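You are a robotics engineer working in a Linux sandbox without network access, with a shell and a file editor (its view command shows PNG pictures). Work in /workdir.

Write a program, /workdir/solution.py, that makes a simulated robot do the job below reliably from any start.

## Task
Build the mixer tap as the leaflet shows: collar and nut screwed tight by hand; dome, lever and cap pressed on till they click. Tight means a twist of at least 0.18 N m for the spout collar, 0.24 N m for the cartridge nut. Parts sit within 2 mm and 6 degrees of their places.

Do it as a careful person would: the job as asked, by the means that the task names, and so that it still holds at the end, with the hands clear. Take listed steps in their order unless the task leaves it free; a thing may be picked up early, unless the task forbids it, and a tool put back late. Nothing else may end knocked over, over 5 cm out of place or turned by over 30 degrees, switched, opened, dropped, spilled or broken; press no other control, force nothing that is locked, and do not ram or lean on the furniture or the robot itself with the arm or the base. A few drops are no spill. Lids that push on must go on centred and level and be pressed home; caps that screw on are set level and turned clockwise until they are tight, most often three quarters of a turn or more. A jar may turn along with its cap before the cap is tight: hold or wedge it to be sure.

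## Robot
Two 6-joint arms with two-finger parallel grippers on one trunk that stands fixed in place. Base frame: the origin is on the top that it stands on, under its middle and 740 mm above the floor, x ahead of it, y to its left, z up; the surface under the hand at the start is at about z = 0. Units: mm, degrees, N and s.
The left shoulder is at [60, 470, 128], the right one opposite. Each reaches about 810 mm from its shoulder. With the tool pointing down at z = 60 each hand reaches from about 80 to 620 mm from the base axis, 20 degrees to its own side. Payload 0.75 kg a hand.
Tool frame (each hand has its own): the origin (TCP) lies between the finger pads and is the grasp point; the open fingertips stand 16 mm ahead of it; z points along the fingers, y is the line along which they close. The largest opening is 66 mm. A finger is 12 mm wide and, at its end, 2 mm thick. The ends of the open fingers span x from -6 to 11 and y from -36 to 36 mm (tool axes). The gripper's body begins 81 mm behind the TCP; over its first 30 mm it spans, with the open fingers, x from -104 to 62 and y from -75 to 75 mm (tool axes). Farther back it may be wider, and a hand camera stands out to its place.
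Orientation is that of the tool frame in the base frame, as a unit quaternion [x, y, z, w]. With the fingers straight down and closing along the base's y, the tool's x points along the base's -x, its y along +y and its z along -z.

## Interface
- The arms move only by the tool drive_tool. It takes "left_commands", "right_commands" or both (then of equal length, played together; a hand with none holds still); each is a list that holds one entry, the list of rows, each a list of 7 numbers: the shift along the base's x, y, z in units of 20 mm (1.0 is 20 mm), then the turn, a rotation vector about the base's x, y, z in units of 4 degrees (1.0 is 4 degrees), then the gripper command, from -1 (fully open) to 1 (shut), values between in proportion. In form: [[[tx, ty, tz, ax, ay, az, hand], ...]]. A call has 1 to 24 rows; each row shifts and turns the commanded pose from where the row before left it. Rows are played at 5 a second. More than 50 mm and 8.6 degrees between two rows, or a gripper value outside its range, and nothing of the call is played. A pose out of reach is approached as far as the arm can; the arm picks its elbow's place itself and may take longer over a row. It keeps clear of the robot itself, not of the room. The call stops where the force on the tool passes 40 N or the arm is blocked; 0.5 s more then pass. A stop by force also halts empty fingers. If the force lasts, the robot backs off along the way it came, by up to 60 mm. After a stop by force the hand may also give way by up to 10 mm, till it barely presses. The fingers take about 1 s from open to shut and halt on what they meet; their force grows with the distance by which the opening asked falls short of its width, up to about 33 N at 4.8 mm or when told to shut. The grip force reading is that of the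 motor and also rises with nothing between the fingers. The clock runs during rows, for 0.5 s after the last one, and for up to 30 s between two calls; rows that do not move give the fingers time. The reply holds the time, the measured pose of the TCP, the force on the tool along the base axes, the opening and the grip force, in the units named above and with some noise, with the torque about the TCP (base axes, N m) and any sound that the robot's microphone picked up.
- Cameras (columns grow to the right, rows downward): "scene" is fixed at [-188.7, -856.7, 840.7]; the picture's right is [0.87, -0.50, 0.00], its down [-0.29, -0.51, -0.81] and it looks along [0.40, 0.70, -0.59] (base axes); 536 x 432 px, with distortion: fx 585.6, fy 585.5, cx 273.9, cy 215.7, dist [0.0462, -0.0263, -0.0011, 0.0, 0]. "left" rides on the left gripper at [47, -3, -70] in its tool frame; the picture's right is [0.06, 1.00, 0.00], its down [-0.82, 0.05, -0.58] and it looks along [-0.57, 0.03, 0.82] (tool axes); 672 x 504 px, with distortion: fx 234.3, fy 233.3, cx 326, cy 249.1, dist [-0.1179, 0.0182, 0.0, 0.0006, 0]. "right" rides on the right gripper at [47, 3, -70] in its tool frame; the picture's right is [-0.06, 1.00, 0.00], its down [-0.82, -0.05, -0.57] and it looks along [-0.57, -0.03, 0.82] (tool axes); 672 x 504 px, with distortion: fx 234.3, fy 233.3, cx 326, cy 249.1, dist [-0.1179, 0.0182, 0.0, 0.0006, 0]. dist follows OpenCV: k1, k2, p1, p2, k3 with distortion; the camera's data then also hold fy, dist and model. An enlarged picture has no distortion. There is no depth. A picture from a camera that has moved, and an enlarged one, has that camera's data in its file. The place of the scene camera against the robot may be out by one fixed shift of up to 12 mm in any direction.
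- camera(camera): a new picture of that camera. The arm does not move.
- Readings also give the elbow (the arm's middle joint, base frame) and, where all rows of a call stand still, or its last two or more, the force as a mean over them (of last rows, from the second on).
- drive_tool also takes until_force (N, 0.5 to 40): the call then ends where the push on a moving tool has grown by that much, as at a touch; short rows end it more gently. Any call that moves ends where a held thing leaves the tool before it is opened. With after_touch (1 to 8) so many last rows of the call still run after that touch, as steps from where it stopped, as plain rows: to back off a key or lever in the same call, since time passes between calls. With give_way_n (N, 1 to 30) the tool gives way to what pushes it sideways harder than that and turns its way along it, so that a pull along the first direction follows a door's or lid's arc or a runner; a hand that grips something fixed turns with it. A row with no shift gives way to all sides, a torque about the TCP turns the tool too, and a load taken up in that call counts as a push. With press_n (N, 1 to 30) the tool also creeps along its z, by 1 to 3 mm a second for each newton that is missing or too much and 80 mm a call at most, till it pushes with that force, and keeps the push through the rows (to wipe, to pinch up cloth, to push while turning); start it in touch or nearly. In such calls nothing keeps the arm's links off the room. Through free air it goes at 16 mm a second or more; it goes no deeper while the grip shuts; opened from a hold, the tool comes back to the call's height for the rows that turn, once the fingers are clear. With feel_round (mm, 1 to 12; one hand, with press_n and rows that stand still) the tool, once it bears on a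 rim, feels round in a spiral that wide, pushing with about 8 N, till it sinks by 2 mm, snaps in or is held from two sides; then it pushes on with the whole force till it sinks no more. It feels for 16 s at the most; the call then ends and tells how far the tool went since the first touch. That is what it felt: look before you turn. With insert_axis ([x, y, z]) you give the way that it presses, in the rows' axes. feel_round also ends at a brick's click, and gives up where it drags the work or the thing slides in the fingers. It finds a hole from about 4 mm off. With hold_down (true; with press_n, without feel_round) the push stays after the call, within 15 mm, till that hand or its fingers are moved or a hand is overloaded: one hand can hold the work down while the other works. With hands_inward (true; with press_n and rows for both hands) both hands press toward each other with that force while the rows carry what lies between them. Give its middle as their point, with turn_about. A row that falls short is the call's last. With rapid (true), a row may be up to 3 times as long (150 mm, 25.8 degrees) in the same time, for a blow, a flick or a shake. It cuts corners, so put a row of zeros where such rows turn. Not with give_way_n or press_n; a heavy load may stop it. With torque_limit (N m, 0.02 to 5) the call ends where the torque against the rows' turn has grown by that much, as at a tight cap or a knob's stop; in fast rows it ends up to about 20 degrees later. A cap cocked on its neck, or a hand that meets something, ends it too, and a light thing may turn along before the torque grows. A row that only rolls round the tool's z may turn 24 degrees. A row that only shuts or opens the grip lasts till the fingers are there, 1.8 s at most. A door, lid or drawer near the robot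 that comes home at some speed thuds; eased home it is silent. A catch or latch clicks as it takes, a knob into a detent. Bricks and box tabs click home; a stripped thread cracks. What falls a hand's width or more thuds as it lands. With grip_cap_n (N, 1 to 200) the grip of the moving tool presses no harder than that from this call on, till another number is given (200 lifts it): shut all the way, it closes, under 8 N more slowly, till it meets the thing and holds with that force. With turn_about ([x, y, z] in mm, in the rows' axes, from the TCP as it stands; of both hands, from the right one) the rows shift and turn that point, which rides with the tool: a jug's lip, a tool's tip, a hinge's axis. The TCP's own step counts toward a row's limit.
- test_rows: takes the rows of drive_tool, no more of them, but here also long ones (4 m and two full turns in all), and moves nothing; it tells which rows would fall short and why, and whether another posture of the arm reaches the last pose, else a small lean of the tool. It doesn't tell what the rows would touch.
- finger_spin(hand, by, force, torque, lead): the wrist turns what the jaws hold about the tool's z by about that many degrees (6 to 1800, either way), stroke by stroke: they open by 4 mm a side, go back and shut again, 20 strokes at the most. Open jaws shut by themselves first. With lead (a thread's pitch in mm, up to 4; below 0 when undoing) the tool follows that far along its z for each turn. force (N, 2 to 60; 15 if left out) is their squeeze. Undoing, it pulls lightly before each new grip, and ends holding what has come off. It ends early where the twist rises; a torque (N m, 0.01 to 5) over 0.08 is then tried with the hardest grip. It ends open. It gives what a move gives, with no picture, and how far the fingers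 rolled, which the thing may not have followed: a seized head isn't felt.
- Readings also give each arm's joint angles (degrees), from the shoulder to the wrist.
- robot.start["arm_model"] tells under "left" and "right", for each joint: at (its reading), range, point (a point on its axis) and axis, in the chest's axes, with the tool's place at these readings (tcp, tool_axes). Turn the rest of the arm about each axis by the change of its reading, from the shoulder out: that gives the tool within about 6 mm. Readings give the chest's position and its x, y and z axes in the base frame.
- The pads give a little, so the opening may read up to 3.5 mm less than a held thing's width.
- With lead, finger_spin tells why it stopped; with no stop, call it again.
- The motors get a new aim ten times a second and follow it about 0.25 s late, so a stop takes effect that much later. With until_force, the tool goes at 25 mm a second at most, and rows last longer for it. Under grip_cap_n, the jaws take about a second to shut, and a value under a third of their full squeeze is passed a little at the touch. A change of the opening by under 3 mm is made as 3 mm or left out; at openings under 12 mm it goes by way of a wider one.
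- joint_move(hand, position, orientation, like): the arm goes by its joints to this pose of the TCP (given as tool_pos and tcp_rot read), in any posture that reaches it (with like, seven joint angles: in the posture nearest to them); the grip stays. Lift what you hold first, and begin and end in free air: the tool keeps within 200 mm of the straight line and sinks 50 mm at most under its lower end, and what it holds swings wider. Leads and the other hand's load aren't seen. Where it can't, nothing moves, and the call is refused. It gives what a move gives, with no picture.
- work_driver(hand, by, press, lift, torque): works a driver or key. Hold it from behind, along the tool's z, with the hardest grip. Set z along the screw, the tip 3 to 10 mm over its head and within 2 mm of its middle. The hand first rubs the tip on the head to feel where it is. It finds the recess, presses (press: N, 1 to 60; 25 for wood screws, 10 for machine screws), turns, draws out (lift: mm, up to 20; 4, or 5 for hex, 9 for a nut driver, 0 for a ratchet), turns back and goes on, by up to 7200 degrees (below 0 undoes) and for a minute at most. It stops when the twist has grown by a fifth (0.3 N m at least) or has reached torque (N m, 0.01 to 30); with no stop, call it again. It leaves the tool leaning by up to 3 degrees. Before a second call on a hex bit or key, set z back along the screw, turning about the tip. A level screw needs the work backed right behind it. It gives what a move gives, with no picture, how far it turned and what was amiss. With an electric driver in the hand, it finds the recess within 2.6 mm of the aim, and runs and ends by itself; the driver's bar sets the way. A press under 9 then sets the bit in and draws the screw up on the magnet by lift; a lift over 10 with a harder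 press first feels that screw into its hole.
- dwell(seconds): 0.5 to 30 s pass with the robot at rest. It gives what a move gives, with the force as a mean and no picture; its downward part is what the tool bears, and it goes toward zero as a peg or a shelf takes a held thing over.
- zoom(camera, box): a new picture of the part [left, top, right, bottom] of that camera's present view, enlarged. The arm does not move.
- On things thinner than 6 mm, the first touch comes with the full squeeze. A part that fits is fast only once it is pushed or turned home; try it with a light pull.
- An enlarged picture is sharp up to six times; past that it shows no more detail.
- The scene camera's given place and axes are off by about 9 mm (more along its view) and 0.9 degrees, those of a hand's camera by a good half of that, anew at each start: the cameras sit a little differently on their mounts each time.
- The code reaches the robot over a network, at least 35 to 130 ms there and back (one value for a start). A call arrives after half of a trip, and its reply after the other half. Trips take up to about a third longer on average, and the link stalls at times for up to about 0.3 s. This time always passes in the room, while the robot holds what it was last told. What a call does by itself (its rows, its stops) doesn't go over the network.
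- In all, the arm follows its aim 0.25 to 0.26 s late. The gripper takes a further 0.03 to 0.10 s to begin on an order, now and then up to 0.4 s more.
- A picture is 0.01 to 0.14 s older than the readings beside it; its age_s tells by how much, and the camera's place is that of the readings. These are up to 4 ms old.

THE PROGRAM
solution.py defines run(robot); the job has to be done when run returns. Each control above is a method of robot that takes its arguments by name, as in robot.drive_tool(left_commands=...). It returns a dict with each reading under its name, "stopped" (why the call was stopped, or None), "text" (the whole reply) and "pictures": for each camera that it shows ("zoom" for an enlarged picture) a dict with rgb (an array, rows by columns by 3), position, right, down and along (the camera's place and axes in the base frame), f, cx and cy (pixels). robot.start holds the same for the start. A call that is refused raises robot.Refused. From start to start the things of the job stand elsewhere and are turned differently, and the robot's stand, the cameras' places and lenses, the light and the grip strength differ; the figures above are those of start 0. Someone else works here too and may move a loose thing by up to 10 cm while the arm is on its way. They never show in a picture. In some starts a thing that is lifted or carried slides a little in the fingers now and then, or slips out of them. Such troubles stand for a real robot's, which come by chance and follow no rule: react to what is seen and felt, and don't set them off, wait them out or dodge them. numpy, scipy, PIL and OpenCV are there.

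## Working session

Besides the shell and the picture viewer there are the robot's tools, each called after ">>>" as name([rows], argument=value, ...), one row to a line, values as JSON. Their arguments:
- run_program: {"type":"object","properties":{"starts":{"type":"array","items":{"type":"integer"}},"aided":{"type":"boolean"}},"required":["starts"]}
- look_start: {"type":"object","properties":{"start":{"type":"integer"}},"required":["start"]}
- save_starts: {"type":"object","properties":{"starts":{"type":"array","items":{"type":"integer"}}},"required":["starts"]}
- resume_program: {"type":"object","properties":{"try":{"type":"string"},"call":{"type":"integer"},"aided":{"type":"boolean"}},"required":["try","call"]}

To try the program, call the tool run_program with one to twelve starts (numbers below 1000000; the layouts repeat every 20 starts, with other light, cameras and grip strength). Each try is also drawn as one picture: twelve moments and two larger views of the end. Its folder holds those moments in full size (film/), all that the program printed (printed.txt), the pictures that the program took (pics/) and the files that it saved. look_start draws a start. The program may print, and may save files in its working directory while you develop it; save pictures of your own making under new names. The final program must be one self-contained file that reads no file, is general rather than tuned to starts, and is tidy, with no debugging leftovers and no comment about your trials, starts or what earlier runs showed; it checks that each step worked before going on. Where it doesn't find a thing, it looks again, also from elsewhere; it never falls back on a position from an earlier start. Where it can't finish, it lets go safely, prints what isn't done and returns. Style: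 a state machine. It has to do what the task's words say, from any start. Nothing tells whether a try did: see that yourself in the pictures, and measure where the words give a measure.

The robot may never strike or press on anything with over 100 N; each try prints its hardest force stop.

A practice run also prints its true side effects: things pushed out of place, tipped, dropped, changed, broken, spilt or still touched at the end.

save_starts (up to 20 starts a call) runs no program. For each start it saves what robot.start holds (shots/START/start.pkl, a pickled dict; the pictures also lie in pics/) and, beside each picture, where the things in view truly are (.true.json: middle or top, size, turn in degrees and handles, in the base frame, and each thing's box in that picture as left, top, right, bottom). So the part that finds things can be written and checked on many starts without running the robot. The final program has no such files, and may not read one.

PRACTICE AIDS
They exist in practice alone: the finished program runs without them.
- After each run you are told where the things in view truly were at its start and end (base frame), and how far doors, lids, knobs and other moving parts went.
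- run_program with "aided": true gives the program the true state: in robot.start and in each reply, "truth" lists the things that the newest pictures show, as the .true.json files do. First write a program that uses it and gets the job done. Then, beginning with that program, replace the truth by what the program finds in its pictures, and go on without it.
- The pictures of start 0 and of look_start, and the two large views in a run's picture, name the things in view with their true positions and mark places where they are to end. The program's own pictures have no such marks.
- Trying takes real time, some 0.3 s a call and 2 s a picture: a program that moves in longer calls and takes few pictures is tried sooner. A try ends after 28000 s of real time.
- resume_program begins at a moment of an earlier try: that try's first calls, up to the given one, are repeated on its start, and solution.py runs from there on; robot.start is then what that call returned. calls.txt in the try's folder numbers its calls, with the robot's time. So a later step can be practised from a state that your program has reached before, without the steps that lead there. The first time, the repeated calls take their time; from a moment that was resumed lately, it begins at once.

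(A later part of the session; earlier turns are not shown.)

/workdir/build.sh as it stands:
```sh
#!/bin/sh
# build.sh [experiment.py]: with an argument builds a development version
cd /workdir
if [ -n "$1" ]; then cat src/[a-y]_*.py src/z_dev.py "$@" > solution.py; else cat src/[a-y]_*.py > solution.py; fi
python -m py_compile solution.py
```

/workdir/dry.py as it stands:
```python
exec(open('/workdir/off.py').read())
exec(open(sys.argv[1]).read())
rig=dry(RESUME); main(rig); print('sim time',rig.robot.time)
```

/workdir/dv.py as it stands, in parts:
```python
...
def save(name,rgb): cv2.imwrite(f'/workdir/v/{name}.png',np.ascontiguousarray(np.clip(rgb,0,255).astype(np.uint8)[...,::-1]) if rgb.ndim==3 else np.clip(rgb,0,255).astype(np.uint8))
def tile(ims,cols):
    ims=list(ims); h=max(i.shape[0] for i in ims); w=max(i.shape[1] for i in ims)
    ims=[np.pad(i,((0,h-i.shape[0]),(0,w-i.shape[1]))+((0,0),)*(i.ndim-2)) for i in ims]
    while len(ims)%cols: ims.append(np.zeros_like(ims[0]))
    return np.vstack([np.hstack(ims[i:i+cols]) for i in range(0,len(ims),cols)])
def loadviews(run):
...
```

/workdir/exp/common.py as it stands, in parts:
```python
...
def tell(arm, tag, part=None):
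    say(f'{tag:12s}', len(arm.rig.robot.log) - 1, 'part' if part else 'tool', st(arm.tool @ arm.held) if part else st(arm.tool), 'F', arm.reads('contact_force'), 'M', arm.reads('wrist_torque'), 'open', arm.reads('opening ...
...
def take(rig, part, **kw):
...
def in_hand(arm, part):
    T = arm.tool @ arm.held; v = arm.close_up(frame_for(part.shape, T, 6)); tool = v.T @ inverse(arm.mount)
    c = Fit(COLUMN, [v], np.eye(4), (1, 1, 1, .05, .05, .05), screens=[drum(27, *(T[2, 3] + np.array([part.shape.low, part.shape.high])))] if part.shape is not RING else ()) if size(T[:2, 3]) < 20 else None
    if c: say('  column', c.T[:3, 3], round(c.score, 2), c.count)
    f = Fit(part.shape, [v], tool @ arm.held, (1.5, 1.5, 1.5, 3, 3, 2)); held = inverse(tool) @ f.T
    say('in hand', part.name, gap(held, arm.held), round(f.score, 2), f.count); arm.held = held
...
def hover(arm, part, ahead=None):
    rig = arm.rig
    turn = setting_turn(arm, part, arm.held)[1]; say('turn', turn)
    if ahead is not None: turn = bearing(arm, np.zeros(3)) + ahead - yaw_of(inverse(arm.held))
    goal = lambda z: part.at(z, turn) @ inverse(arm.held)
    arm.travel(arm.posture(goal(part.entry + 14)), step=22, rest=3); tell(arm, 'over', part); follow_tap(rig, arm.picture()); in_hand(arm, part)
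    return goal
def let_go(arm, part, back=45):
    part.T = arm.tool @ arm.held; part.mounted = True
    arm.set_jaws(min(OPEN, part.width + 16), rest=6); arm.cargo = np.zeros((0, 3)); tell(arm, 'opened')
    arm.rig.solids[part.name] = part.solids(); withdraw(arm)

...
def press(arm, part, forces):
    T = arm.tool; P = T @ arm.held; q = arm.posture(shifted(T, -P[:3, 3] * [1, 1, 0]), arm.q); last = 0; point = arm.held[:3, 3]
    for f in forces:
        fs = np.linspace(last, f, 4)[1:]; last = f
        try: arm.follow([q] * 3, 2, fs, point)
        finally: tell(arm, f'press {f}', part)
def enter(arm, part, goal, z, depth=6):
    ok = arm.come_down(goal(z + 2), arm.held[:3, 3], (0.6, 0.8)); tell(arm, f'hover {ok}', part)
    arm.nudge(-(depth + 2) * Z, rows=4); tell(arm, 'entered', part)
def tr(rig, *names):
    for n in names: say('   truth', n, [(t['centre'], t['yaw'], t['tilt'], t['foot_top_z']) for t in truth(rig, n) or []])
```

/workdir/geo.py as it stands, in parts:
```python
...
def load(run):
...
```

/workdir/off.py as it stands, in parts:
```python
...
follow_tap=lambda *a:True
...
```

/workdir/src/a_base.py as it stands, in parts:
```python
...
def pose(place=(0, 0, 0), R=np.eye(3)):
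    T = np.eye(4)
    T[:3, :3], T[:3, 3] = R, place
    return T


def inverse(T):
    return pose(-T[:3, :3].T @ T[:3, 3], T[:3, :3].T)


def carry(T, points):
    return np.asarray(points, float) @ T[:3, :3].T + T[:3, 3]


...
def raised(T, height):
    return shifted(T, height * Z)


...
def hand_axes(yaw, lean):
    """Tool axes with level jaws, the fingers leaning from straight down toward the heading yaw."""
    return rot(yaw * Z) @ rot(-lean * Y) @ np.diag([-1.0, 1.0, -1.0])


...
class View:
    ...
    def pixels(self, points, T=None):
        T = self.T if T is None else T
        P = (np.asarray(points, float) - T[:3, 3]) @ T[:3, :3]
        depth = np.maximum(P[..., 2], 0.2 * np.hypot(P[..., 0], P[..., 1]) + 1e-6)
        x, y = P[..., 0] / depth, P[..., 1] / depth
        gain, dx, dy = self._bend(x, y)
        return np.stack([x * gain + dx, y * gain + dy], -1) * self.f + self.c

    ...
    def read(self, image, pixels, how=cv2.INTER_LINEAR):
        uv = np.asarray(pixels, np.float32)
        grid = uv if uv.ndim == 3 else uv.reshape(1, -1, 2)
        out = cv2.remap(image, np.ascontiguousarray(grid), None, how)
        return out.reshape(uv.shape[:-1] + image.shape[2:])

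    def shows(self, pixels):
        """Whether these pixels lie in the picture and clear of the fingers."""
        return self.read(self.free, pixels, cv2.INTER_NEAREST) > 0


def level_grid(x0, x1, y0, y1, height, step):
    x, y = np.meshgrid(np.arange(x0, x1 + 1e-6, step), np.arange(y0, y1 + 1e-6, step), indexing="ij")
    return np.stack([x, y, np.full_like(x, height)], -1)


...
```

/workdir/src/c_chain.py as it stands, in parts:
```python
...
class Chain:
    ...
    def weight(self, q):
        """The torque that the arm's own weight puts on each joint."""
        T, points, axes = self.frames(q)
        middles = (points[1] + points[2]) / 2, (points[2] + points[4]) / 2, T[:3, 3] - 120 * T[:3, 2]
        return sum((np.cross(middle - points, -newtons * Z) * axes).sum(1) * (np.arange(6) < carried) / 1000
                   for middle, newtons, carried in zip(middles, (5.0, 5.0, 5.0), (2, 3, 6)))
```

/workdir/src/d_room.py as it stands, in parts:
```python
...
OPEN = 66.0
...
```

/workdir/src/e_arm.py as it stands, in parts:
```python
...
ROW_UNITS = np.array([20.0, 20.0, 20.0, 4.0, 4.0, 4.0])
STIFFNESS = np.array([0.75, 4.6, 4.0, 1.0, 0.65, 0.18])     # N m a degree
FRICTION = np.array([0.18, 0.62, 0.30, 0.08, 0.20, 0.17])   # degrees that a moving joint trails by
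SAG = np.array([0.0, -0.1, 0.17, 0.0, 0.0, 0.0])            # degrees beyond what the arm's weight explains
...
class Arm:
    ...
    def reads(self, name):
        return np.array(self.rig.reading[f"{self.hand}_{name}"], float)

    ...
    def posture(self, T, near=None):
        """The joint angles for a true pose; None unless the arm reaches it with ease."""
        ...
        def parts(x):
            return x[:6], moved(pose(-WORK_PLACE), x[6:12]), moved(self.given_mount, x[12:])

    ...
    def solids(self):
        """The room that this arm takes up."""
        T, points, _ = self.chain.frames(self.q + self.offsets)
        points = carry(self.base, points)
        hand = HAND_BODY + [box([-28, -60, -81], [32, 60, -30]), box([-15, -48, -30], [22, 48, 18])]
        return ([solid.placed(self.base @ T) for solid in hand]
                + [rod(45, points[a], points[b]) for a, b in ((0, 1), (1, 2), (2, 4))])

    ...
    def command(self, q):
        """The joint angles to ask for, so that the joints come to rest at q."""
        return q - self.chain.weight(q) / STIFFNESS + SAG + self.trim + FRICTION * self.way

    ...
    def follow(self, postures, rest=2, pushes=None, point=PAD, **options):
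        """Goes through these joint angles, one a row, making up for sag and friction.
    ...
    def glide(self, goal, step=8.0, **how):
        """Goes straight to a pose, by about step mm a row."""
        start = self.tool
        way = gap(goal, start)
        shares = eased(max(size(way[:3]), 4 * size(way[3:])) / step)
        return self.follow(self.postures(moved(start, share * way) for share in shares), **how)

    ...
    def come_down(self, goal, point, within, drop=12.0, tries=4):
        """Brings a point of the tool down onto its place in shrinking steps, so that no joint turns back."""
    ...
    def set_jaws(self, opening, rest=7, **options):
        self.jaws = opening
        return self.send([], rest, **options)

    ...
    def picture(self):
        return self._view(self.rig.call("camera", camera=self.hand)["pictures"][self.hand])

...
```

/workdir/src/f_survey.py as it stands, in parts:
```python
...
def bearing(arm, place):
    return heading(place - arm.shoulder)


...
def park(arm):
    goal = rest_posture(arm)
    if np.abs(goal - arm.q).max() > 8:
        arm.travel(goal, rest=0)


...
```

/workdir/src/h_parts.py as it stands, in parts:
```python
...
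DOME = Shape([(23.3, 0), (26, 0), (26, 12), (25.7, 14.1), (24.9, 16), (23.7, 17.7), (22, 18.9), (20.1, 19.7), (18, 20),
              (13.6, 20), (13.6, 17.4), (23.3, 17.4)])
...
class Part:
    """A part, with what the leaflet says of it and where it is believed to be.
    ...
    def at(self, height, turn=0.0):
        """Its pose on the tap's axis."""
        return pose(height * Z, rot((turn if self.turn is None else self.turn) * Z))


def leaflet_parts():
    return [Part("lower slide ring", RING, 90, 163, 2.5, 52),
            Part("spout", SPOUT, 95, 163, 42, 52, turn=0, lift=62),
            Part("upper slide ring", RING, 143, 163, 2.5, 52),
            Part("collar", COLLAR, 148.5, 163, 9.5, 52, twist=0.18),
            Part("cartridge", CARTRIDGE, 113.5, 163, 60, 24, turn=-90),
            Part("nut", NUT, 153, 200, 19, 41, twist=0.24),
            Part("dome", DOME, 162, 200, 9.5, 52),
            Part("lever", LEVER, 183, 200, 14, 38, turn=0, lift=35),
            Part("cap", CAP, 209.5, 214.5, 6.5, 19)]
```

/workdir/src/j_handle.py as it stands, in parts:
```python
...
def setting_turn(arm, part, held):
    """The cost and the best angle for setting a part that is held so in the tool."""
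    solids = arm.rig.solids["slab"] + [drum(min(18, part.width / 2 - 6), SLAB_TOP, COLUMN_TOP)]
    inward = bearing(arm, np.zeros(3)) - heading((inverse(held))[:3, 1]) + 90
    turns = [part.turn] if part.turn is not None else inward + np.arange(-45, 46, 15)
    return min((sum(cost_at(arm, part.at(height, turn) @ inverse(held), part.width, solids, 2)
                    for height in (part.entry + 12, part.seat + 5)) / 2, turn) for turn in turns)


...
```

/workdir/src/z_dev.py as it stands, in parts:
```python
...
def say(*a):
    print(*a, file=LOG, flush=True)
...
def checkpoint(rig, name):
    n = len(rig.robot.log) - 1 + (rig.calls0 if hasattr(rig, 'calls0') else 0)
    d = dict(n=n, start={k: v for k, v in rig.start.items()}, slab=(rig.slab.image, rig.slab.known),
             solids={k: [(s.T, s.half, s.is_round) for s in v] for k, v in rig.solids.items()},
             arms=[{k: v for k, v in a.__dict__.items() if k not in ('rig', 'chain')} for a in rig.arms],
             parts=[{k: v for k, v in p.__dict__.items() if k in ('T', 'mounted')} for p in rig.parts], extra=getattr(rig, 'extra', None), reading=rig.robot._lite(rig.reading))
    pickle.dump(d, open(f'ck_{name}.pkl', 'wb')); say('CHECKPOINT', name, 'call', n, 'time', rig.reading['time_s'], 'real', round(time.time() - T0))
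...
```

```bash
cd /workdir && grep -h -e '^F' -e real -e stop runs/025_start0/log.txt | cut -c1-220; python - <<'E'
import pickle,glob,numpy as np
np.set_printoptions(precision=2,suppress=True)
for f in sorted(glob.glob('runs/025_*/k.pkl')):
    o=pickle.load(open(f,'rb')); T=np.array([a for a,b in o]); D=np.array([b for a,b in o]); print(f,len(o))
    for j in range(6):
        A=np.c_[D[:,j],np.ones(len(D))]; x=np.linalg.lstsq(A,T[:,j],rcond=None)[0]; print(' J',j+1,x,(A@x-T[:,j]).std().round(2),'range',np.ptp(T[:,j]).round(2))
E
```

```text
F [  0.   0. -10.] read [5.33 0.3  5.8 ] tau [-0.11  2.53  3.91 -0.    1.56  0.01] d [-0.14  0.49  0.61  0.42  1.29 -0.47] moved [-0.04 -0.39  0.42 -0.51 -0.04  0.3 ]
F [  0.   0. -18.] read [ 7.21  0.88 12.6 ] tau [-0.32  4.98  6.68 -0.03  2.55  0.02] d [-0.13  1.44  1.1   0.42  1.44 -0.27] moved [-0.05 -0.76  0.52 -0.51  0.95  0.1 ]
F [  0.   0. -25.] read [ 8.39  0.45 21.5 ] tau [-0.18  8.09  9.82  0.    3.63  0.04] d [ 0.04  1.95  1.7  -0.29  2.15  0.33] moved [-0.22 -0.76  0.43  0.2   1.26 -0.5 ]
F [  6.   0. -25.] read [-9.66 -1.44 32.7 ] tau [ 0.5   9.32  5.14  0.07  0.75 -0.01] d [-0.07  1.81  1.01 -0.18  0.41  0.33] moved [-0.11 -0.77  0.5   0.1   1.19 -0.5 ]
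F [ 12.   0. -25.] read [-6.28  0.47 16.  ] tau [-0.14  4.42  1.88 -0.03  0.1  -0.01] d [ 0.02  1.37  0.3  -0.47  0.03  0.43] moved [-0.18 -0.47  0.57  0.39 -0.22 -0.6 ]
F [  6.   0. -25.] read [ 5.08 -0.33 14.6 ] tau [0.1  5.55 6.51 0.03 2.45 0.  ] d [-0.21  1.51  1.07  1.53  1.45 -1.87] moved [ 0.03 -0.46  0.44 -1.61  0.17  1.7 ]
F [  0.   0. -25.] read [10.07  0.06 22.8 ] tau [-0.06  8.78 10.94  0.02  4.13  0.03] d [-0.04  1.76  1.78  0.62  2.54 -0.57] moved [-0.14 -0.56  0.36 -0.71  0.87  0.4 ]
F [  0.   5. -25.] read [ 7.69 -6.02 22.6 ] tau [1.91 8.38 9.85 0.49 3.59 0.11] d [2.09 1.87 1.95 0.41 1.64 0.32] moved [-0.03 -0.67  0.19 -0.2   1.79 -0.4 ]
F [ -0.  -5. -25.] read [ 7.44  8.81 24.1 ] tau [-2.94  8.68  9.98 -0.59  3.45 -0.01] d [-2.27  1.81  1.99 -0.98  1.61  0.23] moved [-0.14 -0.61  0.14  0.59  1.77 -0.5 ]
F [  0.   0. -25.] read [ 9.58  0.17 22.8 ] tau [-0.1   8.4  10.42 -0.03  3.7   0.02] d [ 0.03  1.88  1.96 -0.69  1.52  0.73] moved [-0.21 -0.68  0.18  0.6   1.89 -0.9 ]
F [  3.   0. -15.] read [-3.74  0.31 15.9 ] tau [-0.07  4.57  2.82 -0.06  0.46 -0.04] d [-0.16  1.11  0.73 -0.08 -0.42  0.23] moved [-0.02 -0.72  0.35 -0.    1.48 -0.4 ]
F [ 0.  0. -8.] read [-1.89  1.4   8.6 ] tau [-0.45  2.42  1.52 -0.1   0.22 -0.01] d [-0.17  0.74  0.3   0.12  0.06 -0.27] moved [-0.01 -0.78  0.59 -0.2   0.89  0.1 ]
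F [  0.   0. -10.] read [ 4.96 -0.01  5.4 ] tau [-0.02  1.83  3.45 -0.    1.25  0.01] d [-0.01  0.19  0.68 -0.2   0.9   0.27] moved [-0.17 -0.31  0.25  0.12 -0.12 -0.1 ]
F [  0.   0. -18.] read [ 6.37  1.17 10.2 ] tau [-0.29  3.14  5.29 -0.16  1.76  0.  ] d [ 0.    0.89  0.88 -0.1   0.95  0.17] moved [-0.18 -0.6   0.55  0.01  0.27 -0.  ]
F [  0.   0. -25.] read [ 7.85  0.97 18.5 ] tau [-0.27  5.16  7.92 -0.08  2.29  0.03] d [-0.18  1.26  1.29  0.31  1.33 -0.43] moved [ 0.   -0.61  0.59 -0.4   0.3   0.6 ]
F [  6.  -0. -25.] read [-6.06  1.15 22.1 ] tau [-0.23  4.31  2.9  -0.13 -0.6  -0.02] d [-0.12  1.11  0.66  0.1  -0.64  0.07] moved [-0.06 -0.6   0.59 -0.18  0.29  0.1 ]
F [ 12.  -0. -25.] read [-2.54  0.54  5.9 ] tau [-0.13  0.99  0.33 -0.05 -0.41  0.01] d [-0.08  0.74 -0.08  0.12 -0.29 -0.13] moved [-0.08 -0.39  0.69 -0.19 -2.01  0.3 ]
F [  6.  -0. -25.] read [4.16 0.19 9.5 ] tau [-0.08  2.78  4.23  0.02  1.32  0.04] d [0.04 0.9  0.69 0.03 0.79 0.37] moved [-0.21 -0.4   0.56 -0.11 -1.12 -0.2 ]
F [  0.   0. -25.] read [ 8.68  0.19 17.4 ] tau [-0.08  5.11  8.1  -0.04  2.54  0.01] d [ 0.05  1.21  1.36  0.18  1.54 -0.03] moved [-0.23 -0.55  0.52 -0.26  0.09  0.2 ]
F [ -0.   5. -25.] read [ 6.52 -5.22 19.2 ] tau [1.15 5.24 7.63 0.74 2.11 0.08] d [1.58 1.22 1.39 0.44 1.16 1.26] moved [-0.18 -0.56  0.49  0.11  0.48 -1.  ]
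F [  0.  -5. -25.] read [ 7.3   7.69 22.  ] tau [-1.76  5.71  8.35 -1.05  2.08 -0.06] d [-1.58  1.15  1.41 -0.84  1.13 -0.13] moved [-0.17 -0.49  0.47  0.11  0.48  0.2 ]
F [  0.   0. -25.] read [ 5.49  1.64 21.2 ] tau [-0.4   5.51  7.6  -0.21  1.88  0.01] d [ 0.08  1.21  1.37 -0.31  1.14  0.27] moved [-0.26 -0.56  0.51  0.22  0.48 -0.1 ]
F [  3.  -0. -15.] read [-7.6   0.15 20.9 ] tau [-0.01  3.8   1.9  -0.02 -1.03 -0.01] d [-0.18  0.62  0.42  0.02 -0.42 -0.13] moved [ 0.   -0.56  0.51 -0.1   0.49  0.3 ]
F [ 0.  0. -8.] read [1.54 0.78 7.8 ] tau [-0.16  1.9   2.52 -0.12  0.51 -0.02] d [-0.21  0.35  0.3   0.11  0.17 -0.13] moved [ 0.03 -0.57  0.5  -0.19  0.48  0.3 ]
real 502 cpu 2 {'joint_move': 1, 'n_joint_move': 1, 'drive_tool': 500, 'n_drive_tool': 67}
runs/025_start0/k.pkl 24
 J 1 [ 1.03 -0.1 ] 0.24 range 4.86
 J 2 [ 4.5 -0.3] 0.91 range 8.33
 J 3 [5.36 0.27] 0.63 range 10.61
 J 4 [ 0.34 -0.06] 0.26 range 1.79
 J 5 [1.64 0.21] 0.42 range 5.16
 J 6 [0.02 0.01] 0.03 range 0.18
runs/025_start21/k.pkl 24
 J 1 [ 1.09 -0.08] 0.14 range 4.94
 J 2 [ 4.36 -0.21] 0.45 range 7.14
 J 3 [ 5.53 -0.5 ] 0.64 range 10.08
 J 4 [0.32 0.06] 0.28 range 1.88
 J 5 [1.81 0.36] 0.31 range 5.09
 J 6 [ 0.02 -0.01] 0.03 range 0.16
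runs/025_start42/k.pkl 24
 J 1 [ 1.08 -0.01] 0.26 range 4.91
 J 2 [ 4.45 -0.04] 0.62 range 6.99
 J 3 [5.33 0.32] 0.67 range 9.97
 J 4 [ 0.42 -0.02] 0.25 range 1.66
 J 5 [1.62 0.29] 0.52 range 5.34
 J 6 [ 0.05 -0.04] 0.04 range 0.2
```

```bash
cd /workdir
python - <<'E'
s=open('src/e_arm.py').read()
s=s.replace('''STIFFNESS = np.array([0.75, 4.6, 4.0, 1.0, 0.65, 0.18])     # N m a degree
''','''STIFFNESS = np.array([1.07, 4.5, 5.4, 1.0, 1.8, 0.2])       # N m a degree
DROOP = np.array([0.0, 0.217, 0.25, 1.0, 1.54, 0.0])        # degrees for each N m of the arm's own weight
''')
s=s.replace("self.chain.weight(q) / STIFFNESS","self.chain.weight(q) * DROOP")
open('src/e_arm.py','w').write(s)
s=open('src/h_parts.py').read()
s=s.replace('Part("dome", DOME, 162, 200','Part("dome", DOME, 163, 200')
open('src/h_parts.py','w').write(s)
E
cat >> exp/common.py <<'E'
TIP = np.array([8.0, 0, 17])
def thumb(arm, part, top, opening, forces, yaw=0):
    R = hand_axes(bearing(arm, np.zeros(3)) + yaw, 20); T = pose(top * Z - R @ TIP, R)
    arm.glide(raised(arm.tool, top + 16 - carry(arm.tool, TIP)[2]), 6, rest=0); arm.jaws = opening; arm.glide(raised(T, 16), 8, rest=0)
    arm.come_down(raised(T, 1.5), TIP, (1.2, 1.0)); q = arm.posture(T, arm.q); last = 0
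    for f in forces:
        fs = np.linspace(last, f, 4)[1:]; last = f
        try: arm.follow([q] * 3, 1, fs, TIP)
        finally: say('thumb', f, carry(arm.tool, TIP), 'F', arm.reads('contact_force'), 'M', arm.reads('wrist_torque'), arm.reads('opening'))
    arm.glide(raised(T, 25), 6)
E
cat > exp/e11.py <<'E'
RESUME='/workdir/runs/020_start0/ck_cart_down.pkl'
def main(rig):
    arm = rig.arms[1]; part = rig.parts[4]
    arm.glide(part.at(116) @ inverse(arm.held), 3); let_go(arm, part); part.T = part.at(113.5); rig.solids[part.name] = part.solids(); park(arm.other)
    part = rig.parts[7]; arm = take(rig, part, arms=[arm]); goal = hover(arm, part); checkpoint(rig, 'lever_over')
    enter(arm, part, goal, 200.5)
    for z in (188, 183): arm.glide(goal(z), 3); tell(arm, f'down {z}', part)
    in_hand(arm, part); tr(rig, 'tap lever'); checkpoint(rig, 'lever_on')
    press(arm, part, (5, 10, 15, 20, 0)); in_hand(arm, part); tr(rig, 'tap lever', 'tap body')
    part.T = arm.tool @ arm.held; part.mounted = True; arm.set_jaws(54, rest=1); arm.cargo = np.zeros((0, 3)); rig.solids[part.name] = part.solids()
    thumb(arm, part, 209.5, 12, (10, 20, 25, 30, 0)); arm.jaws = OPEN; arm.glide(raised(arm.tool, 10)); follow_tap(rig, arm.picture()); tr(rig, 'tap lever', 'tap body'); checkpoint(rig, 'lever_done')
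    part = rig.parts[8]; arm = take(rig, part, arms=[arm]); goal = hover(arm, part); checkpoint(rig, 'cap_over')
    enter(arm, part, goal, 214.5, 4); in_hand(arm, part); tr(rig, 'lever cap')
    press(arm, part, (4, 8, 12, 0)); in_hand(arm, part); tr(rig, 'lever cap', 'tap lever'); checkpoint(rig, 'cap_on')
    arm.set_jaws(35, rest=1); arm.cargo = np.zeros((0, 3))
    thumb(arm, part, 219, 4, (10, 20, 25, 0)); arm.jaws = OPEN; arm.glide(raised(arm.tool, 10)); follow_tap(rig, arm.picture()); tr(rig, 'tap lever', 'lever cap', 'tap body')
E
python dry.py exp/e11.py 2>&1 | grep -v miss | tail -42 | cut -c1-150 && ./build.sh exp/common.py exp/e11.py
```

```text
opened       2 tool [ -7.14  -3.82 186.43 -44.72 148.05   9.18] F [-0.7  0.  10.2] M [-0.3   0.05 -0.05] open 40.0 33.1
plan lever right 22.691143365458302 22.30736393474275 1.4
examine lever [0. 0. 0. 0. 0. 0.] 0.6 100
closed       12 part [ 117.3  -269.8    13.29   -0.03   -2.5    -1.21] F [-0.7  0.  10.2] M [-0.3   0.05 -0.05] open 40.0 33.1
lifted       13 part [ 117.3  -269.8    48.29   -0.03   -2.5    -1.21] F [-0.7  0.  10.2] M [-0.3   0.05 -0.05] open 40.0 33.1
in hand lever [ 0.  0.  0. -0.  0.  0.] 0.6 100
turn 0
over         15 part [ -0.  -0. 214.   0.  -0.   0.] F [-0.7  0.  10.2] M [-0.3   0.05 -0.05] open 40.0 33.1
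  column [0. 0. 0.] 0.6 100
in hand lever [ 0. -0.  0.  0.  0.  0.] 0.6 100
Traceback (most recent call last):
  File "/workdir/dry.py", line 3, in <module>
    rig=dry(RESUME); main(rig); print('sim time',rig.robot.time)
                     ~~~~^^^^^
  File "<string>", line 6, in main
  File "<string>", line 82, in enter
  File "/workdir/src/e_arm.py", line 269, in come_down
    self.glide(shifted(goal, (drop + 5) * Z - 4 * side), 6, rest=0)
    ~~~~~~~~~~^^^^^^^^^^^^^^^^^^^^^^^^^^^^^^^^^^^^^^^^^^^^^^^^^^^^^
  File "/workdir/src/e_arm.py", line 213, in glide
    return self.follow(self.postures(moved(start, share * way) for share in shares), **how)
                       ~~~~~~~~~~~~~^^^^^^^^^^^^^^^^^^^^^^^^^^^^^^^^^^^^^^^^^^^^^^^
  File "/workdir/src/e_arm.py", line 205, in postures
    raise Setback(f"the {self.hand} arm can't reach along its way")
Setback: the right arm can't reach along its way
```

```bash
cd /workdir && sed -i 's/for height in (part.entry + 12, part.seat + 5))/for height in (part.entry + 24, part.seat + 5))/' src/j_handle.py && sed -i 's/R = hand_axes(bearing(arm, np.zeros(3)) + yaw, 20)/R = hand_axes(bearing(arm, np.zeros(3)) + yaw, 25)/' exp/common.py && python dry.py exp/e11.py 2>&1 | grep -v miss | tail -52 | cut -c1-150 && ./build.sh exp/common.py exp/e11.py
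```

```text
entered      21 part [ -0.18  -0.13 194.67   0.    -0.01   0.2 ] F [-0.7  0.  10.2] M [-0.3   0.05 -0.05] open 40.0 33.1
down 188     22 part [ -0.  -0. 188.  -0.   0.   0.] F [-0.7  0.  10.2] M [-0.3   0.05 -0.05] open 40.0 33.1
down 183     23 part [ -0.  -0. 183.  -0.   0.   0.] F [-0.7  0.  10.2] M [-0.3   0.05 -0.05] open 40.0 33.1
  column [0. 0. 0.] 0.6 100
in hand lever [ 0. -0.  0. -0. -0. -0.] 0.6 100
   truth tap lever []
press 5      24 part [ -1.42  -0.61 174.37  -0.86   0.79  -0.03] F [-0.7  0.  10.2] M [-0.3   0.05 -0.05] open 40.0 33.1
press 10     25 part [ -2.91  -1.34 165.8   -1.71   1.58  -0.06] F [-0.7  0.  10.2] M [-0.3   0.05 -0.05] open 40.0 33.1
press 15     26 part [ -4.47  -2.19 157.29  -2.57   2.37  -0.09] F [-0.7  0.  10.2] M [-0.3   0.05 -0.05] open 40.0 33.1
press 20     27 part [ -6.1   -3.16 148.84  -3.42   3.15  -0.13] F [-0.7  0.  10.2] M [-0.3   0.05 -0.05] open 40.0 33.1
press 0      28 part [ -0.  -0. 183.  -0.   0.   0.] F [-0.7  0.  10.2] M [-0.3   0.05 -0.05] open 40.0 33.1
  column [0. 0. 0.] 0.6 100
in hand lever [ 0. -0.  0. -0.  0.  0.] 0.6 100
   truth tap lever []
   truth tap body []
thumb 10 [ -1.3   -1.7  192.09] F [-0.7  0.  10.2] M [-0.3   0.05 -0.05] 12.0
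thumb 20 [ -2.92  -3.86 174.9 ] F [-0.7  0.  10.2] M [-0.3   0.05 -0.05] 12.0
thumb 25 [ -3.86  -5.11 166.4 ] F [-0.7  0.  10.2] M [-0.3   0.05 -0.05] 12.0
thumb 30 [ -4.87  -6.47 157.97] F [-0.7  0.  10.2] M [-0.3   0.05 -0.05] 12.0
thumb 0 [ -0.   -0.  209.5] F [-0.7  0.  10.2] M [-0.3   0.05 -0.05] 12.0
   truth tap lever []
   truth tap body []
plan cap right -54.86779540354633 29.999906373723807 3.2
examine cap [0. 0. 0. 0. 0. 0.] 0.6 100
closed       51 part [ -41.84 -256.44   24.      0.      0.     -1.21] F [-0.7  0.  10.2] M [-0.3   0.05 -0.05] open 40.0 33.1
lifted       52 part [ -41.84 -256.44   44.      0.     -0.     -1.21] F [-0.7  0.  10.2] M [-0.3   0.05 -0.05] open 40.0 33.1
in hand cap [ 0. -0.  0.  0.  0. -0.] 0.6 100
turn 108.18741884547322
over         55 part [ -0.    -0.   228.5   -0.    -0.   108.19] F [-0.7  0.  10.2] M [-0.3   0.05 -0.05] open 40.0 33.1
  column [0. 0. 0.] 0.6 100
in hand cap [ 0. -0. -0. -0. -0. -0.] 0.6 100
hover True   60 part [ -0.02  -0.03 216.66  -0.01  -0.01 108.29] F [-0.7  0.  10.2] M [-0.3   0.05 -0.05] open 40.0 33.1
entered      61 part [ -0.2   -0.13 210.67  -0.02  -0.01 108.35] F [-0.7  0.  10.2] M [-0.3   0.05 -0.05] open 40.0 33.1
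  column [0. 0. 0.] 0.6 100
in hand cap [ 0. -0.  0. -0.  0. -0.] 0.6 100
   truth lever cap []
press 4      62 part [ -0.6   -0.79 203.35  -0.03   1.17 108.35] F [-0.7  0.  10.2] M [-0.3   0.05 -0.05] open 40.0 33.1
press 8      63 part [ -1.25  -1.67 196.08  -0.04   2.35 108.35] F [-0.7  0.  10.2] M [-0.3   0.05 -0.05] open 40.0 33.1
press 12     64 part [ -1.97  -2.63 188.85  -0.05   3.54 108.34] F [-0.7  0.  10.2] M [-0.3   0.05 -0.05] open 40.0 33.1
press 0      65 part [ -0.    -0.   210.67  -0.02  -0.01 108.35] F [-0.7  0.  10.2] M [-0.3   0.05 -0.05] open 40.0 33.1
  column [0. 0. 0.] 0.6 100
in hand cap [ 0. -0.  0.  0.  0. -0.] 0.6 100
   truth lever cap []
   truth tap lever []
thumb 10 [ -1.1   -1.42 201.6 ] F [-0.7  0.  10.2] M [-0.3   0.05 -0.05] 4.0
thumb 20 [ -2.53  -3.3  184.42] F [-0.7  0.  10.2] M [-0.3   0.05 -0.05] 4.0
thumb 25 [ -3.36  -4.41 175.92] F [-0.7  0.  10.2] M [-0.3   0.05 -0.05] 4.0
thumb 0 [ -0.  -0. 219.] F [-0.7  0.  10.2] M [-0.3   0.05 -0.05] 4.0
   truth tap lever []
   truth lever cap []
   truth tap body []
sim time 140.1
```

>>> resume_program(try="020_start0", call=240, aided=true)

```text
start 0: the program ran to its end; ended at 785 s after 124 calls; force stops 0; side effects: none; picture: runs/026_start0/film.png
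truly, at the start (base frame, mm): slide ring middle [470.0, 255.0, 27.0], turned 180.0 degrees; tap spout middle [416.0, 155.0, 52.0], turned -90.0 degrees; slide ring middle [380.0, 255.0, 27.0], turned 180.0 degrees; tap cartridge middle [479.0, -133.0, 54.0], turned 5.0 degrees; spout collar middle [261.0, 224.0, 19.0], turned 115.0 degrees; cartridge nut middle [420.0, -175.0, 23.0], turned -90.0 degrees; dome cover middle [488.0, -208.0, 22.0], turned -101.0 degrees; tap lever middle [447.0, -275.0, 32.0], turned -90.0 degrees; lever cap middle [330.0, -265.0, 26.0], turned -90.0 degrees; tap body middle [370.0, -15.0, 87.0], turned -90.0 degrees; tap parts board middle [370.0, -15.0, 31.0], turned -90.0 degrees; mixer tap leaflet middle [672.0, -90.0, 133.0], turned -93.0 degrees
truly, at the end (base frame, mm): slide ring middle [365.0, -8.0, 146.0], turned 44.0 degrees; tap spout middle [292.0, -7.0, 136.0], turned -91.0 degrees; slide ring middle [367.0, -8.0, 93.0], turned 66.0 degrees; tap cartridge middle [366.0, -8.0, 157.0], turned -89.0 degrees; spout collar middle [366.0, -8.0, 156.0], turned 16.0 degrees; cartridge nut middle [420.0, -175.0, 23.0], turned -90.0 degrees; dome cover middle [488.0, -208.0, 22.0], turned -101.0 degrees; tap lever middle [324.0, -10.0, 205.0], turned -88.0 degrees; lever cap middle [366.0, -8.0, 212.0], turned 21.0 degrees; tap body middle [366.0, -8.0, 87.0], turned -89.0 degrees; tap parts board middle [370.0, -15.0, 31.0], turned -90.0 degrees; mixer tap leaflet middle [672.0, -90.0, 133.0], turned -93.0 degrees
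```

```bash
cd /workdir && cut -c1-200 runs/026_start0/log.txt
```

```text
opened       2 tool [ -9.1   -2.59 186.32 -44.93 147.71   9.16] F [2.2 2.7 0.1] M [ 0.12 -0.01  0.02] open 40.5 0.0
plan lever right 22.691143365458302 27.302875937864762 1.2
examine lever [ 2.06  0.5  -0.89  1.23 -0.99 -0.53] 0.53 274
        miss [-0.16  0.73 -9.53] side 0.77
        miss [-0.61 -1.44 -4.3 ] side -1.08
        miss [ 0.85 -1.01 -1.31] side -1.25
        miss [ 0.97 -0.78  0.52] side -1.1
        miss [  0.25   2.51 -10.35] side 2.26
        miss [-0.3   0.48 -4.07] side 0.57
        miss [-0.7   0.12 -1.97] side 0.39
        miss [-0.25  0.38  0.15] side 0.45
  miss [-0.22  0.43  0.16 -0.11  0.18 -0.41] True
closed       20 part [ 119.37 -269.3    12.4     1.21   -3.48   -1.77] F [ 0.  -0.9  3.4] M [-0.05  0.02  0.03] open 37.2 32.7
lifted       21 part [ 117.84 -268.32   44.53    0.94   -3.27   -1.64] F [ 0.9  0.7 -3.3] M [ 0.04 -0.14 -0.01] open 37.2 33.0
in hand lever [-0.65 -0.17  0.07 -0.45  0.03 -1.08] 0.53 159
turn 0
over         24 part [ -0.91   0.17 214.75   0.07   0.05   0.36] F [ 0.3  1.  -0.1] M [-0.09  0.02 -0.02] open 37.2 33.2
   tap moved [0.1  0.13] 0.04 tilt [0.13 0.02] dz -0.18
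  column [ 0.47 -0.04  0.99] 0.37 427
in hand lever [ 0.37  0.13 -0.28 -0.49  0.5  -0.11] 0.52 158
CHECKPOINT lever_over call 266 time 635.7 real 148
        miss [-0.62  1.14 -1.82] side 1.17
        miss [ 0.65 -0.28 -1.49] side -0.69
        miss [ 0.48 -0.94 -1.4 ] side -0.93
        miss [ 0.62 -0.55  1.68] side -0.83
        miss [-1.77  1.3  -3.18] side 2.21
        miss [-0.22 -0.36 -0.5 ] side -0.03
hover True   36 part [  0.22   0.36 203.    -0.07   0.14   0.34] F [2.7 5.3 1.5] M [-0.08  0.07 -0.02] open 37.2 32.9
entered      37 part [  0.1   -0.16 192.17  -0.43   0.32   0.38] F [4.4 5.7 0.7] M [-0.07  0.06 -0.01] open 37.2 33.2
down 188     38 part [ -0.     0.01 186.57  -0.49   0.03  -0.08] F [ 3.2  6.  -0.1] M [-0.03  0.05 -0.01] open 37.2 33.0
down 183     39 part [ -0.08  -0.15 184.89   0.17  -0.16  -0.18] F [2.6 5.3 2.8] M [-0.08  0.04 -0.03] open 37.2 32.4
  column [-0.82  0.    0.35] 0.37 348
in hand lever [ 0.35  0.14 -0.33 -0.14 -0.03  0.24] 0.54 157
   truth tap lever [([323.0, -9.0, 206.0], -90.0, 1, [185.0, 227.0])]
CHECKPOINT lever_on call 280 time 654.6 real 223
press 5      41 part [ -0.39  -0.01 185.01   0.33   0.05  -0.45] F [-2.4 -4.1  1.4] M [ 0.15 -0.06 -0.01] open 37.2 33.0
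press 10     42 part [ -0.34  -0.17 184.98   0.39  -0.1   -0.36] F [-0.7  1.3  5.8] M [ 0.2  -0.07  0.06] open 37.2 32.8
press 15     43 part [ -0.34  -0.19 184.79   0.27   0.04  -0.37] F [-1.8 -1.5 14. ] M [ 0.09 -0.09  0.05] open 37.2 32.6
press 20     44 part [ -0.5   -0.58 184.81   0.63  -0.06  -0.77] F [ 2.8  5.3 16.6] M [ 0.   -0.04 -0.03] open 37.2 32.7
press 0      45 part [  0.52  -0.28 185.32   0.26  -0.11  -0.59] F [0.3 1.1 0.3] M [-0.07  0.09 -0.02] open 37.2 33.3
  column [ 0.68 -0.44  0.36] 0.36 343
in hand lever [-0.05 -0.03 -0.01  0.01 -0.28  0.02] 0.54 157
   truth tap lever [([324.0, -9.0, 206.0], -90.0, 1, [185.0, 227.0])]
   truth tap body [([366.0, -8.0, 87.0], -89.0, 0, [12.0, 163.0])]
        miss [-2.27  1.22 -4.55] side 2.57
        miss [-2.05  1.33 -0.7 ] side 2.44
        miss [-0.9   0.89 -3.5 ] side 1.26
        miss [ 0.25 -0.7  -2.38] side -0.6
        miss [ 0.06 -1.12  0.14] side -0.7
thumb 10 [ -0.16   0.16 210.39] F [ 0.5  1.7 12.4] M [ 0.08 -0.02 -0.04] 12.4
   # 60 drive_tool heard: snap
thumb 20 [ -0.18  -0.1  209.36] F [ 3.2  5.3 24.8] M [-0.12 -0.03 -0.01] 12.4
thumb 25 [ -0.06   0.45 209.24] F [-1.5 -0.6 22.5] M [ 0.06 -0.13  0.  ] 12.4
thumb 30 [ -0.44  -0.11 209.38] F [ 5.1  7.7 27.9] M [-0.04 -0.03  0.  ] 12.4
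thumb 0 [ -0.3    0.04 209.65] F [-0.2  2.4  2.9] M [ 0.   -0.03  0.01] 12.4
   tap moved [ 0.22 -0.31] 0.01 tilt [ 0.24 -0.04] dz 0.09
   truth tap lever [([324.0, -10.0, 205.0], -89.0, 0, [184.0, 225.0])]
   truth tap body [([366.0, -8.0, 87.0], -89.0, 0, [12.0, 163.0])]
CHECKPOINT lever_done call 306 time 695.7 real 416
plan cap right -54.822239354955784 29.99990642613532 2.6
examine cap [ 0.56  0.29 -0.23 -0.1  -0.    0.  ] 0.62 72
        miss [ 0.36  1.57 -4.26] side 1.09
        miss [ 0.67  1.67 -1.25] side 0.98
        miss [0.6  1.61 0.27] side 0.97
        miss [-1.74  0.28 -6.08] side 1.25
        miss [ 1.15  0.07 -1.99] side -0.6
        miss [ 0.53 -0.47 -0.45] side -0.69
  miss [ 0.47 -0.48 -0.46  0.03 -0.26  0.17] True
closed       80 part [ -40.76 -256.37   23.77   -0.1    -0.01   -1.16] F [-0.4 -1.1  5.7] M [ 0.01  0.04 -0.04] open 17.4 33.4
lifted       81 part [ -40.2  -256.45   43.54   -0.17    0.06   -1.  ] F [ 0.6  1.9 -1.6] M [ 0.1  -0.01  0.01] open 17.4 33.2
in hand cap [-0.31 -0.12 -0.47  0.08 -0.   -0.04] 0.66 33
turn 108.64400175831916
over         85 part [ -1.2    0.29 228.75  -0.26  -0.02 108.48] F [-3.8 -3.6 -1.8] M [ 0.11 -0.1  -0.05] open 17.4 32.5
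   tap moved [-0.2  -0.47] 0.09 tilt [ 0.4  -0.09] dz -0.07
  column [0. 0. 0.] 0.0 0
in hand cap [ 0.09  0.02 -0.08 -0.13 -0.45  0.07] 0.63 34
CHECKPOINT cap_over call 327 time 738.4 real 525
        miss [-1.82  1.08 -2.39] side 2.12
        miss [-0.35  0.7   2.05] side 0.68
        miss [-0.79 -0.01 -3.2 ] side 0.65
        miss [-0.67 -0.31 -0.41] side 0.37
        miss [-0.9   0.4  -3.39] side 0.98
        miss [-0.51 -0.26 -0.5 ] side 0.27
hover True   99 part [  0.51   0.26 217.     0.12   0.58 108.53] F [1.6 1.9 2.2] M [-0.06  0.11 -0.01] open 17.4 33.3
entered      100 part [  0.45   0.87 214.12   0.11  -0.22 108.58] F [2.3 3.5 6.5] M [-0.08  0.04  0.01] open 17.4 33.5
  column [0. 0. 0.] 0.0 0
in hand cap [ 0.23  0.08 -0.31 -0.07  0.28  0.03] 0.64 34
   truth lever cap [([367.0, -7.0, 216.0], 20.0, 0, [209.0, 223.0])]
press 4      102 part [  0.13  -0.18 211.74   0.04   0.17 108.8 ] F [0.4 3.  6.6] M [-0.02 -0.04  0.  ] open 17.4 32.7
press 8      103 part [ -0.18  -0.95 211.87   0.04   0.34 108.63] F [1.5 0.9 7.6] M [-0.07  0.03 -0.01] open 17.4 33.4
   # 104 drive_tool heard: snap
press 12     104 part [ -0.11  -0.54 210.66   0.11   0.68 109.  ] F [-2.8 -5.2 13.8] M [ 0.09 -0.18 -0.01] open 17.4 33.1
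press 0      105 part [  0.64   0.92 210.94   0.1    0.15 108.88] F [2.7 2.6 2.8] M [-0.25  0.06  0.  ] open 17.4 33.3
  column [0. 0. 0.] 0.0 0
in hand cap [-0.   -0.08  0.02  0.24  0.55 -0.13] 0.63 33
   truth lever cap [([367.0, -6.0, 213.0], 20.0, 1, [205.0, 220.0])]
   truth tap lever [([325.0, -8.0, 205.0], -88.0, 1, [184.0, 227.0])]
CHECKPOINT cap_on call 346 time 761.5 real 629
        miss [-1.38  0.1   1.24] side 1.18
        miss [-1.4   0.76 -2.87] side 1.59
        miss [-0.05 -0.24 -1.09] side -0.1
        miss [ 0.02 -0.11  1.06] side -0.08
thumb 10 [ -0.67  -0.43 218.69] F [ 3.2  4.6 10.4] M [-0.04  0.04  0.02] 5.0
thumb 20 [ -0.75  -0.58 218.6 ] F [-0.6 -0.2 12.6] M [ 0.06 -0.08  0.  ] 5.0
thumb 25 [ -0.77  -0.98 218.81] F [ 0.7  3.6 22.3] M [-0.02 -0.15 -0.02] 5.0
thumb 0 [  0.09   0.95 219.29] F [-2.2 -1.5  1.9] M [-0.04  0.    0.01] 5.0
   tap moved [0.14 0.45] -0.1 tilt [ 0.22 -0.03] dz -0.22
   truth tap lever [([324.0, -10.0, 205.0], -88.0, 0, [184.0, 225.0])]
   truth lever cap [([366.0, -8.0, 212.0], 21.0, 0, [205.0, 220.0])]
   truth tap body [([366.0, -8.0, 87.0], -89.0, 0, [12.0, 163.0])]
real 716 cpu 20 {'drive_tool': 672, 'n_drive_tool': 110, 'zoom': 15, 'n_zoom': 10, 'camera': 5, 'n_camera': 4}
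```

```bash
cd /workdir
cat > t18.py <<'E'
exec(open('/workdir/dv.py').read())
log,V,S=loadviews('010')
g=level_grid(-260,330,-480,480,12,2.0)
ims=[]
for n,v in V.items():
    px=v.pixels(g); im=v.read(v.rgb,px)*v.shows(px)[...,None]
    ims.append(im[::-1,::-1])
save('m',tile(ims,3))
for n,v in V.items(): print(n,v.hand,v.eye,log[v.i][2].get('time_s'))
E
python t18.py; cat runs/010_start0/log.txt | tail -5
```

```text
6 left [-118.4   171.55  291.28] None
8 left [-215.64   63.27  234.41] None
12 left [-11.66 223.37 231.1 ] None
15 left [ 36.3  114.05 268.92] None
19 left [-104.66   52.06  309.03] None
21 left [-135.54    2.71  257.72] None
25 right [-138.84 -195.03  292.66] None
29 right [-273.7   -55.07  227.72] None
34 right [  14.9  -260.12  225.25] None
37 right [ -24.75 -109.03  292.65] None
39 right [ -54.6  -110.04  320.87] None
42 right [-115.97  -15.65  277.39] None
    t = time.time(); arm, T = plan_grasp(rig, part, **kw); say('plan', part.name, arm.hand, heading(T[:3, 1]) - 90, between(T[:3, 2], -Z), round(time.time() - t, 1))
                                                                                  ^^^^^^^^
AttributeError: 'NoneType' object has no attribute 'hand'

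real 130 cpu 30 {'joint_move': 2, 'n_joint_move': 2, 'drive_tool': 85, 'n_drive_tool': 18, 'camera': 15, 'n_camera': 12}
```

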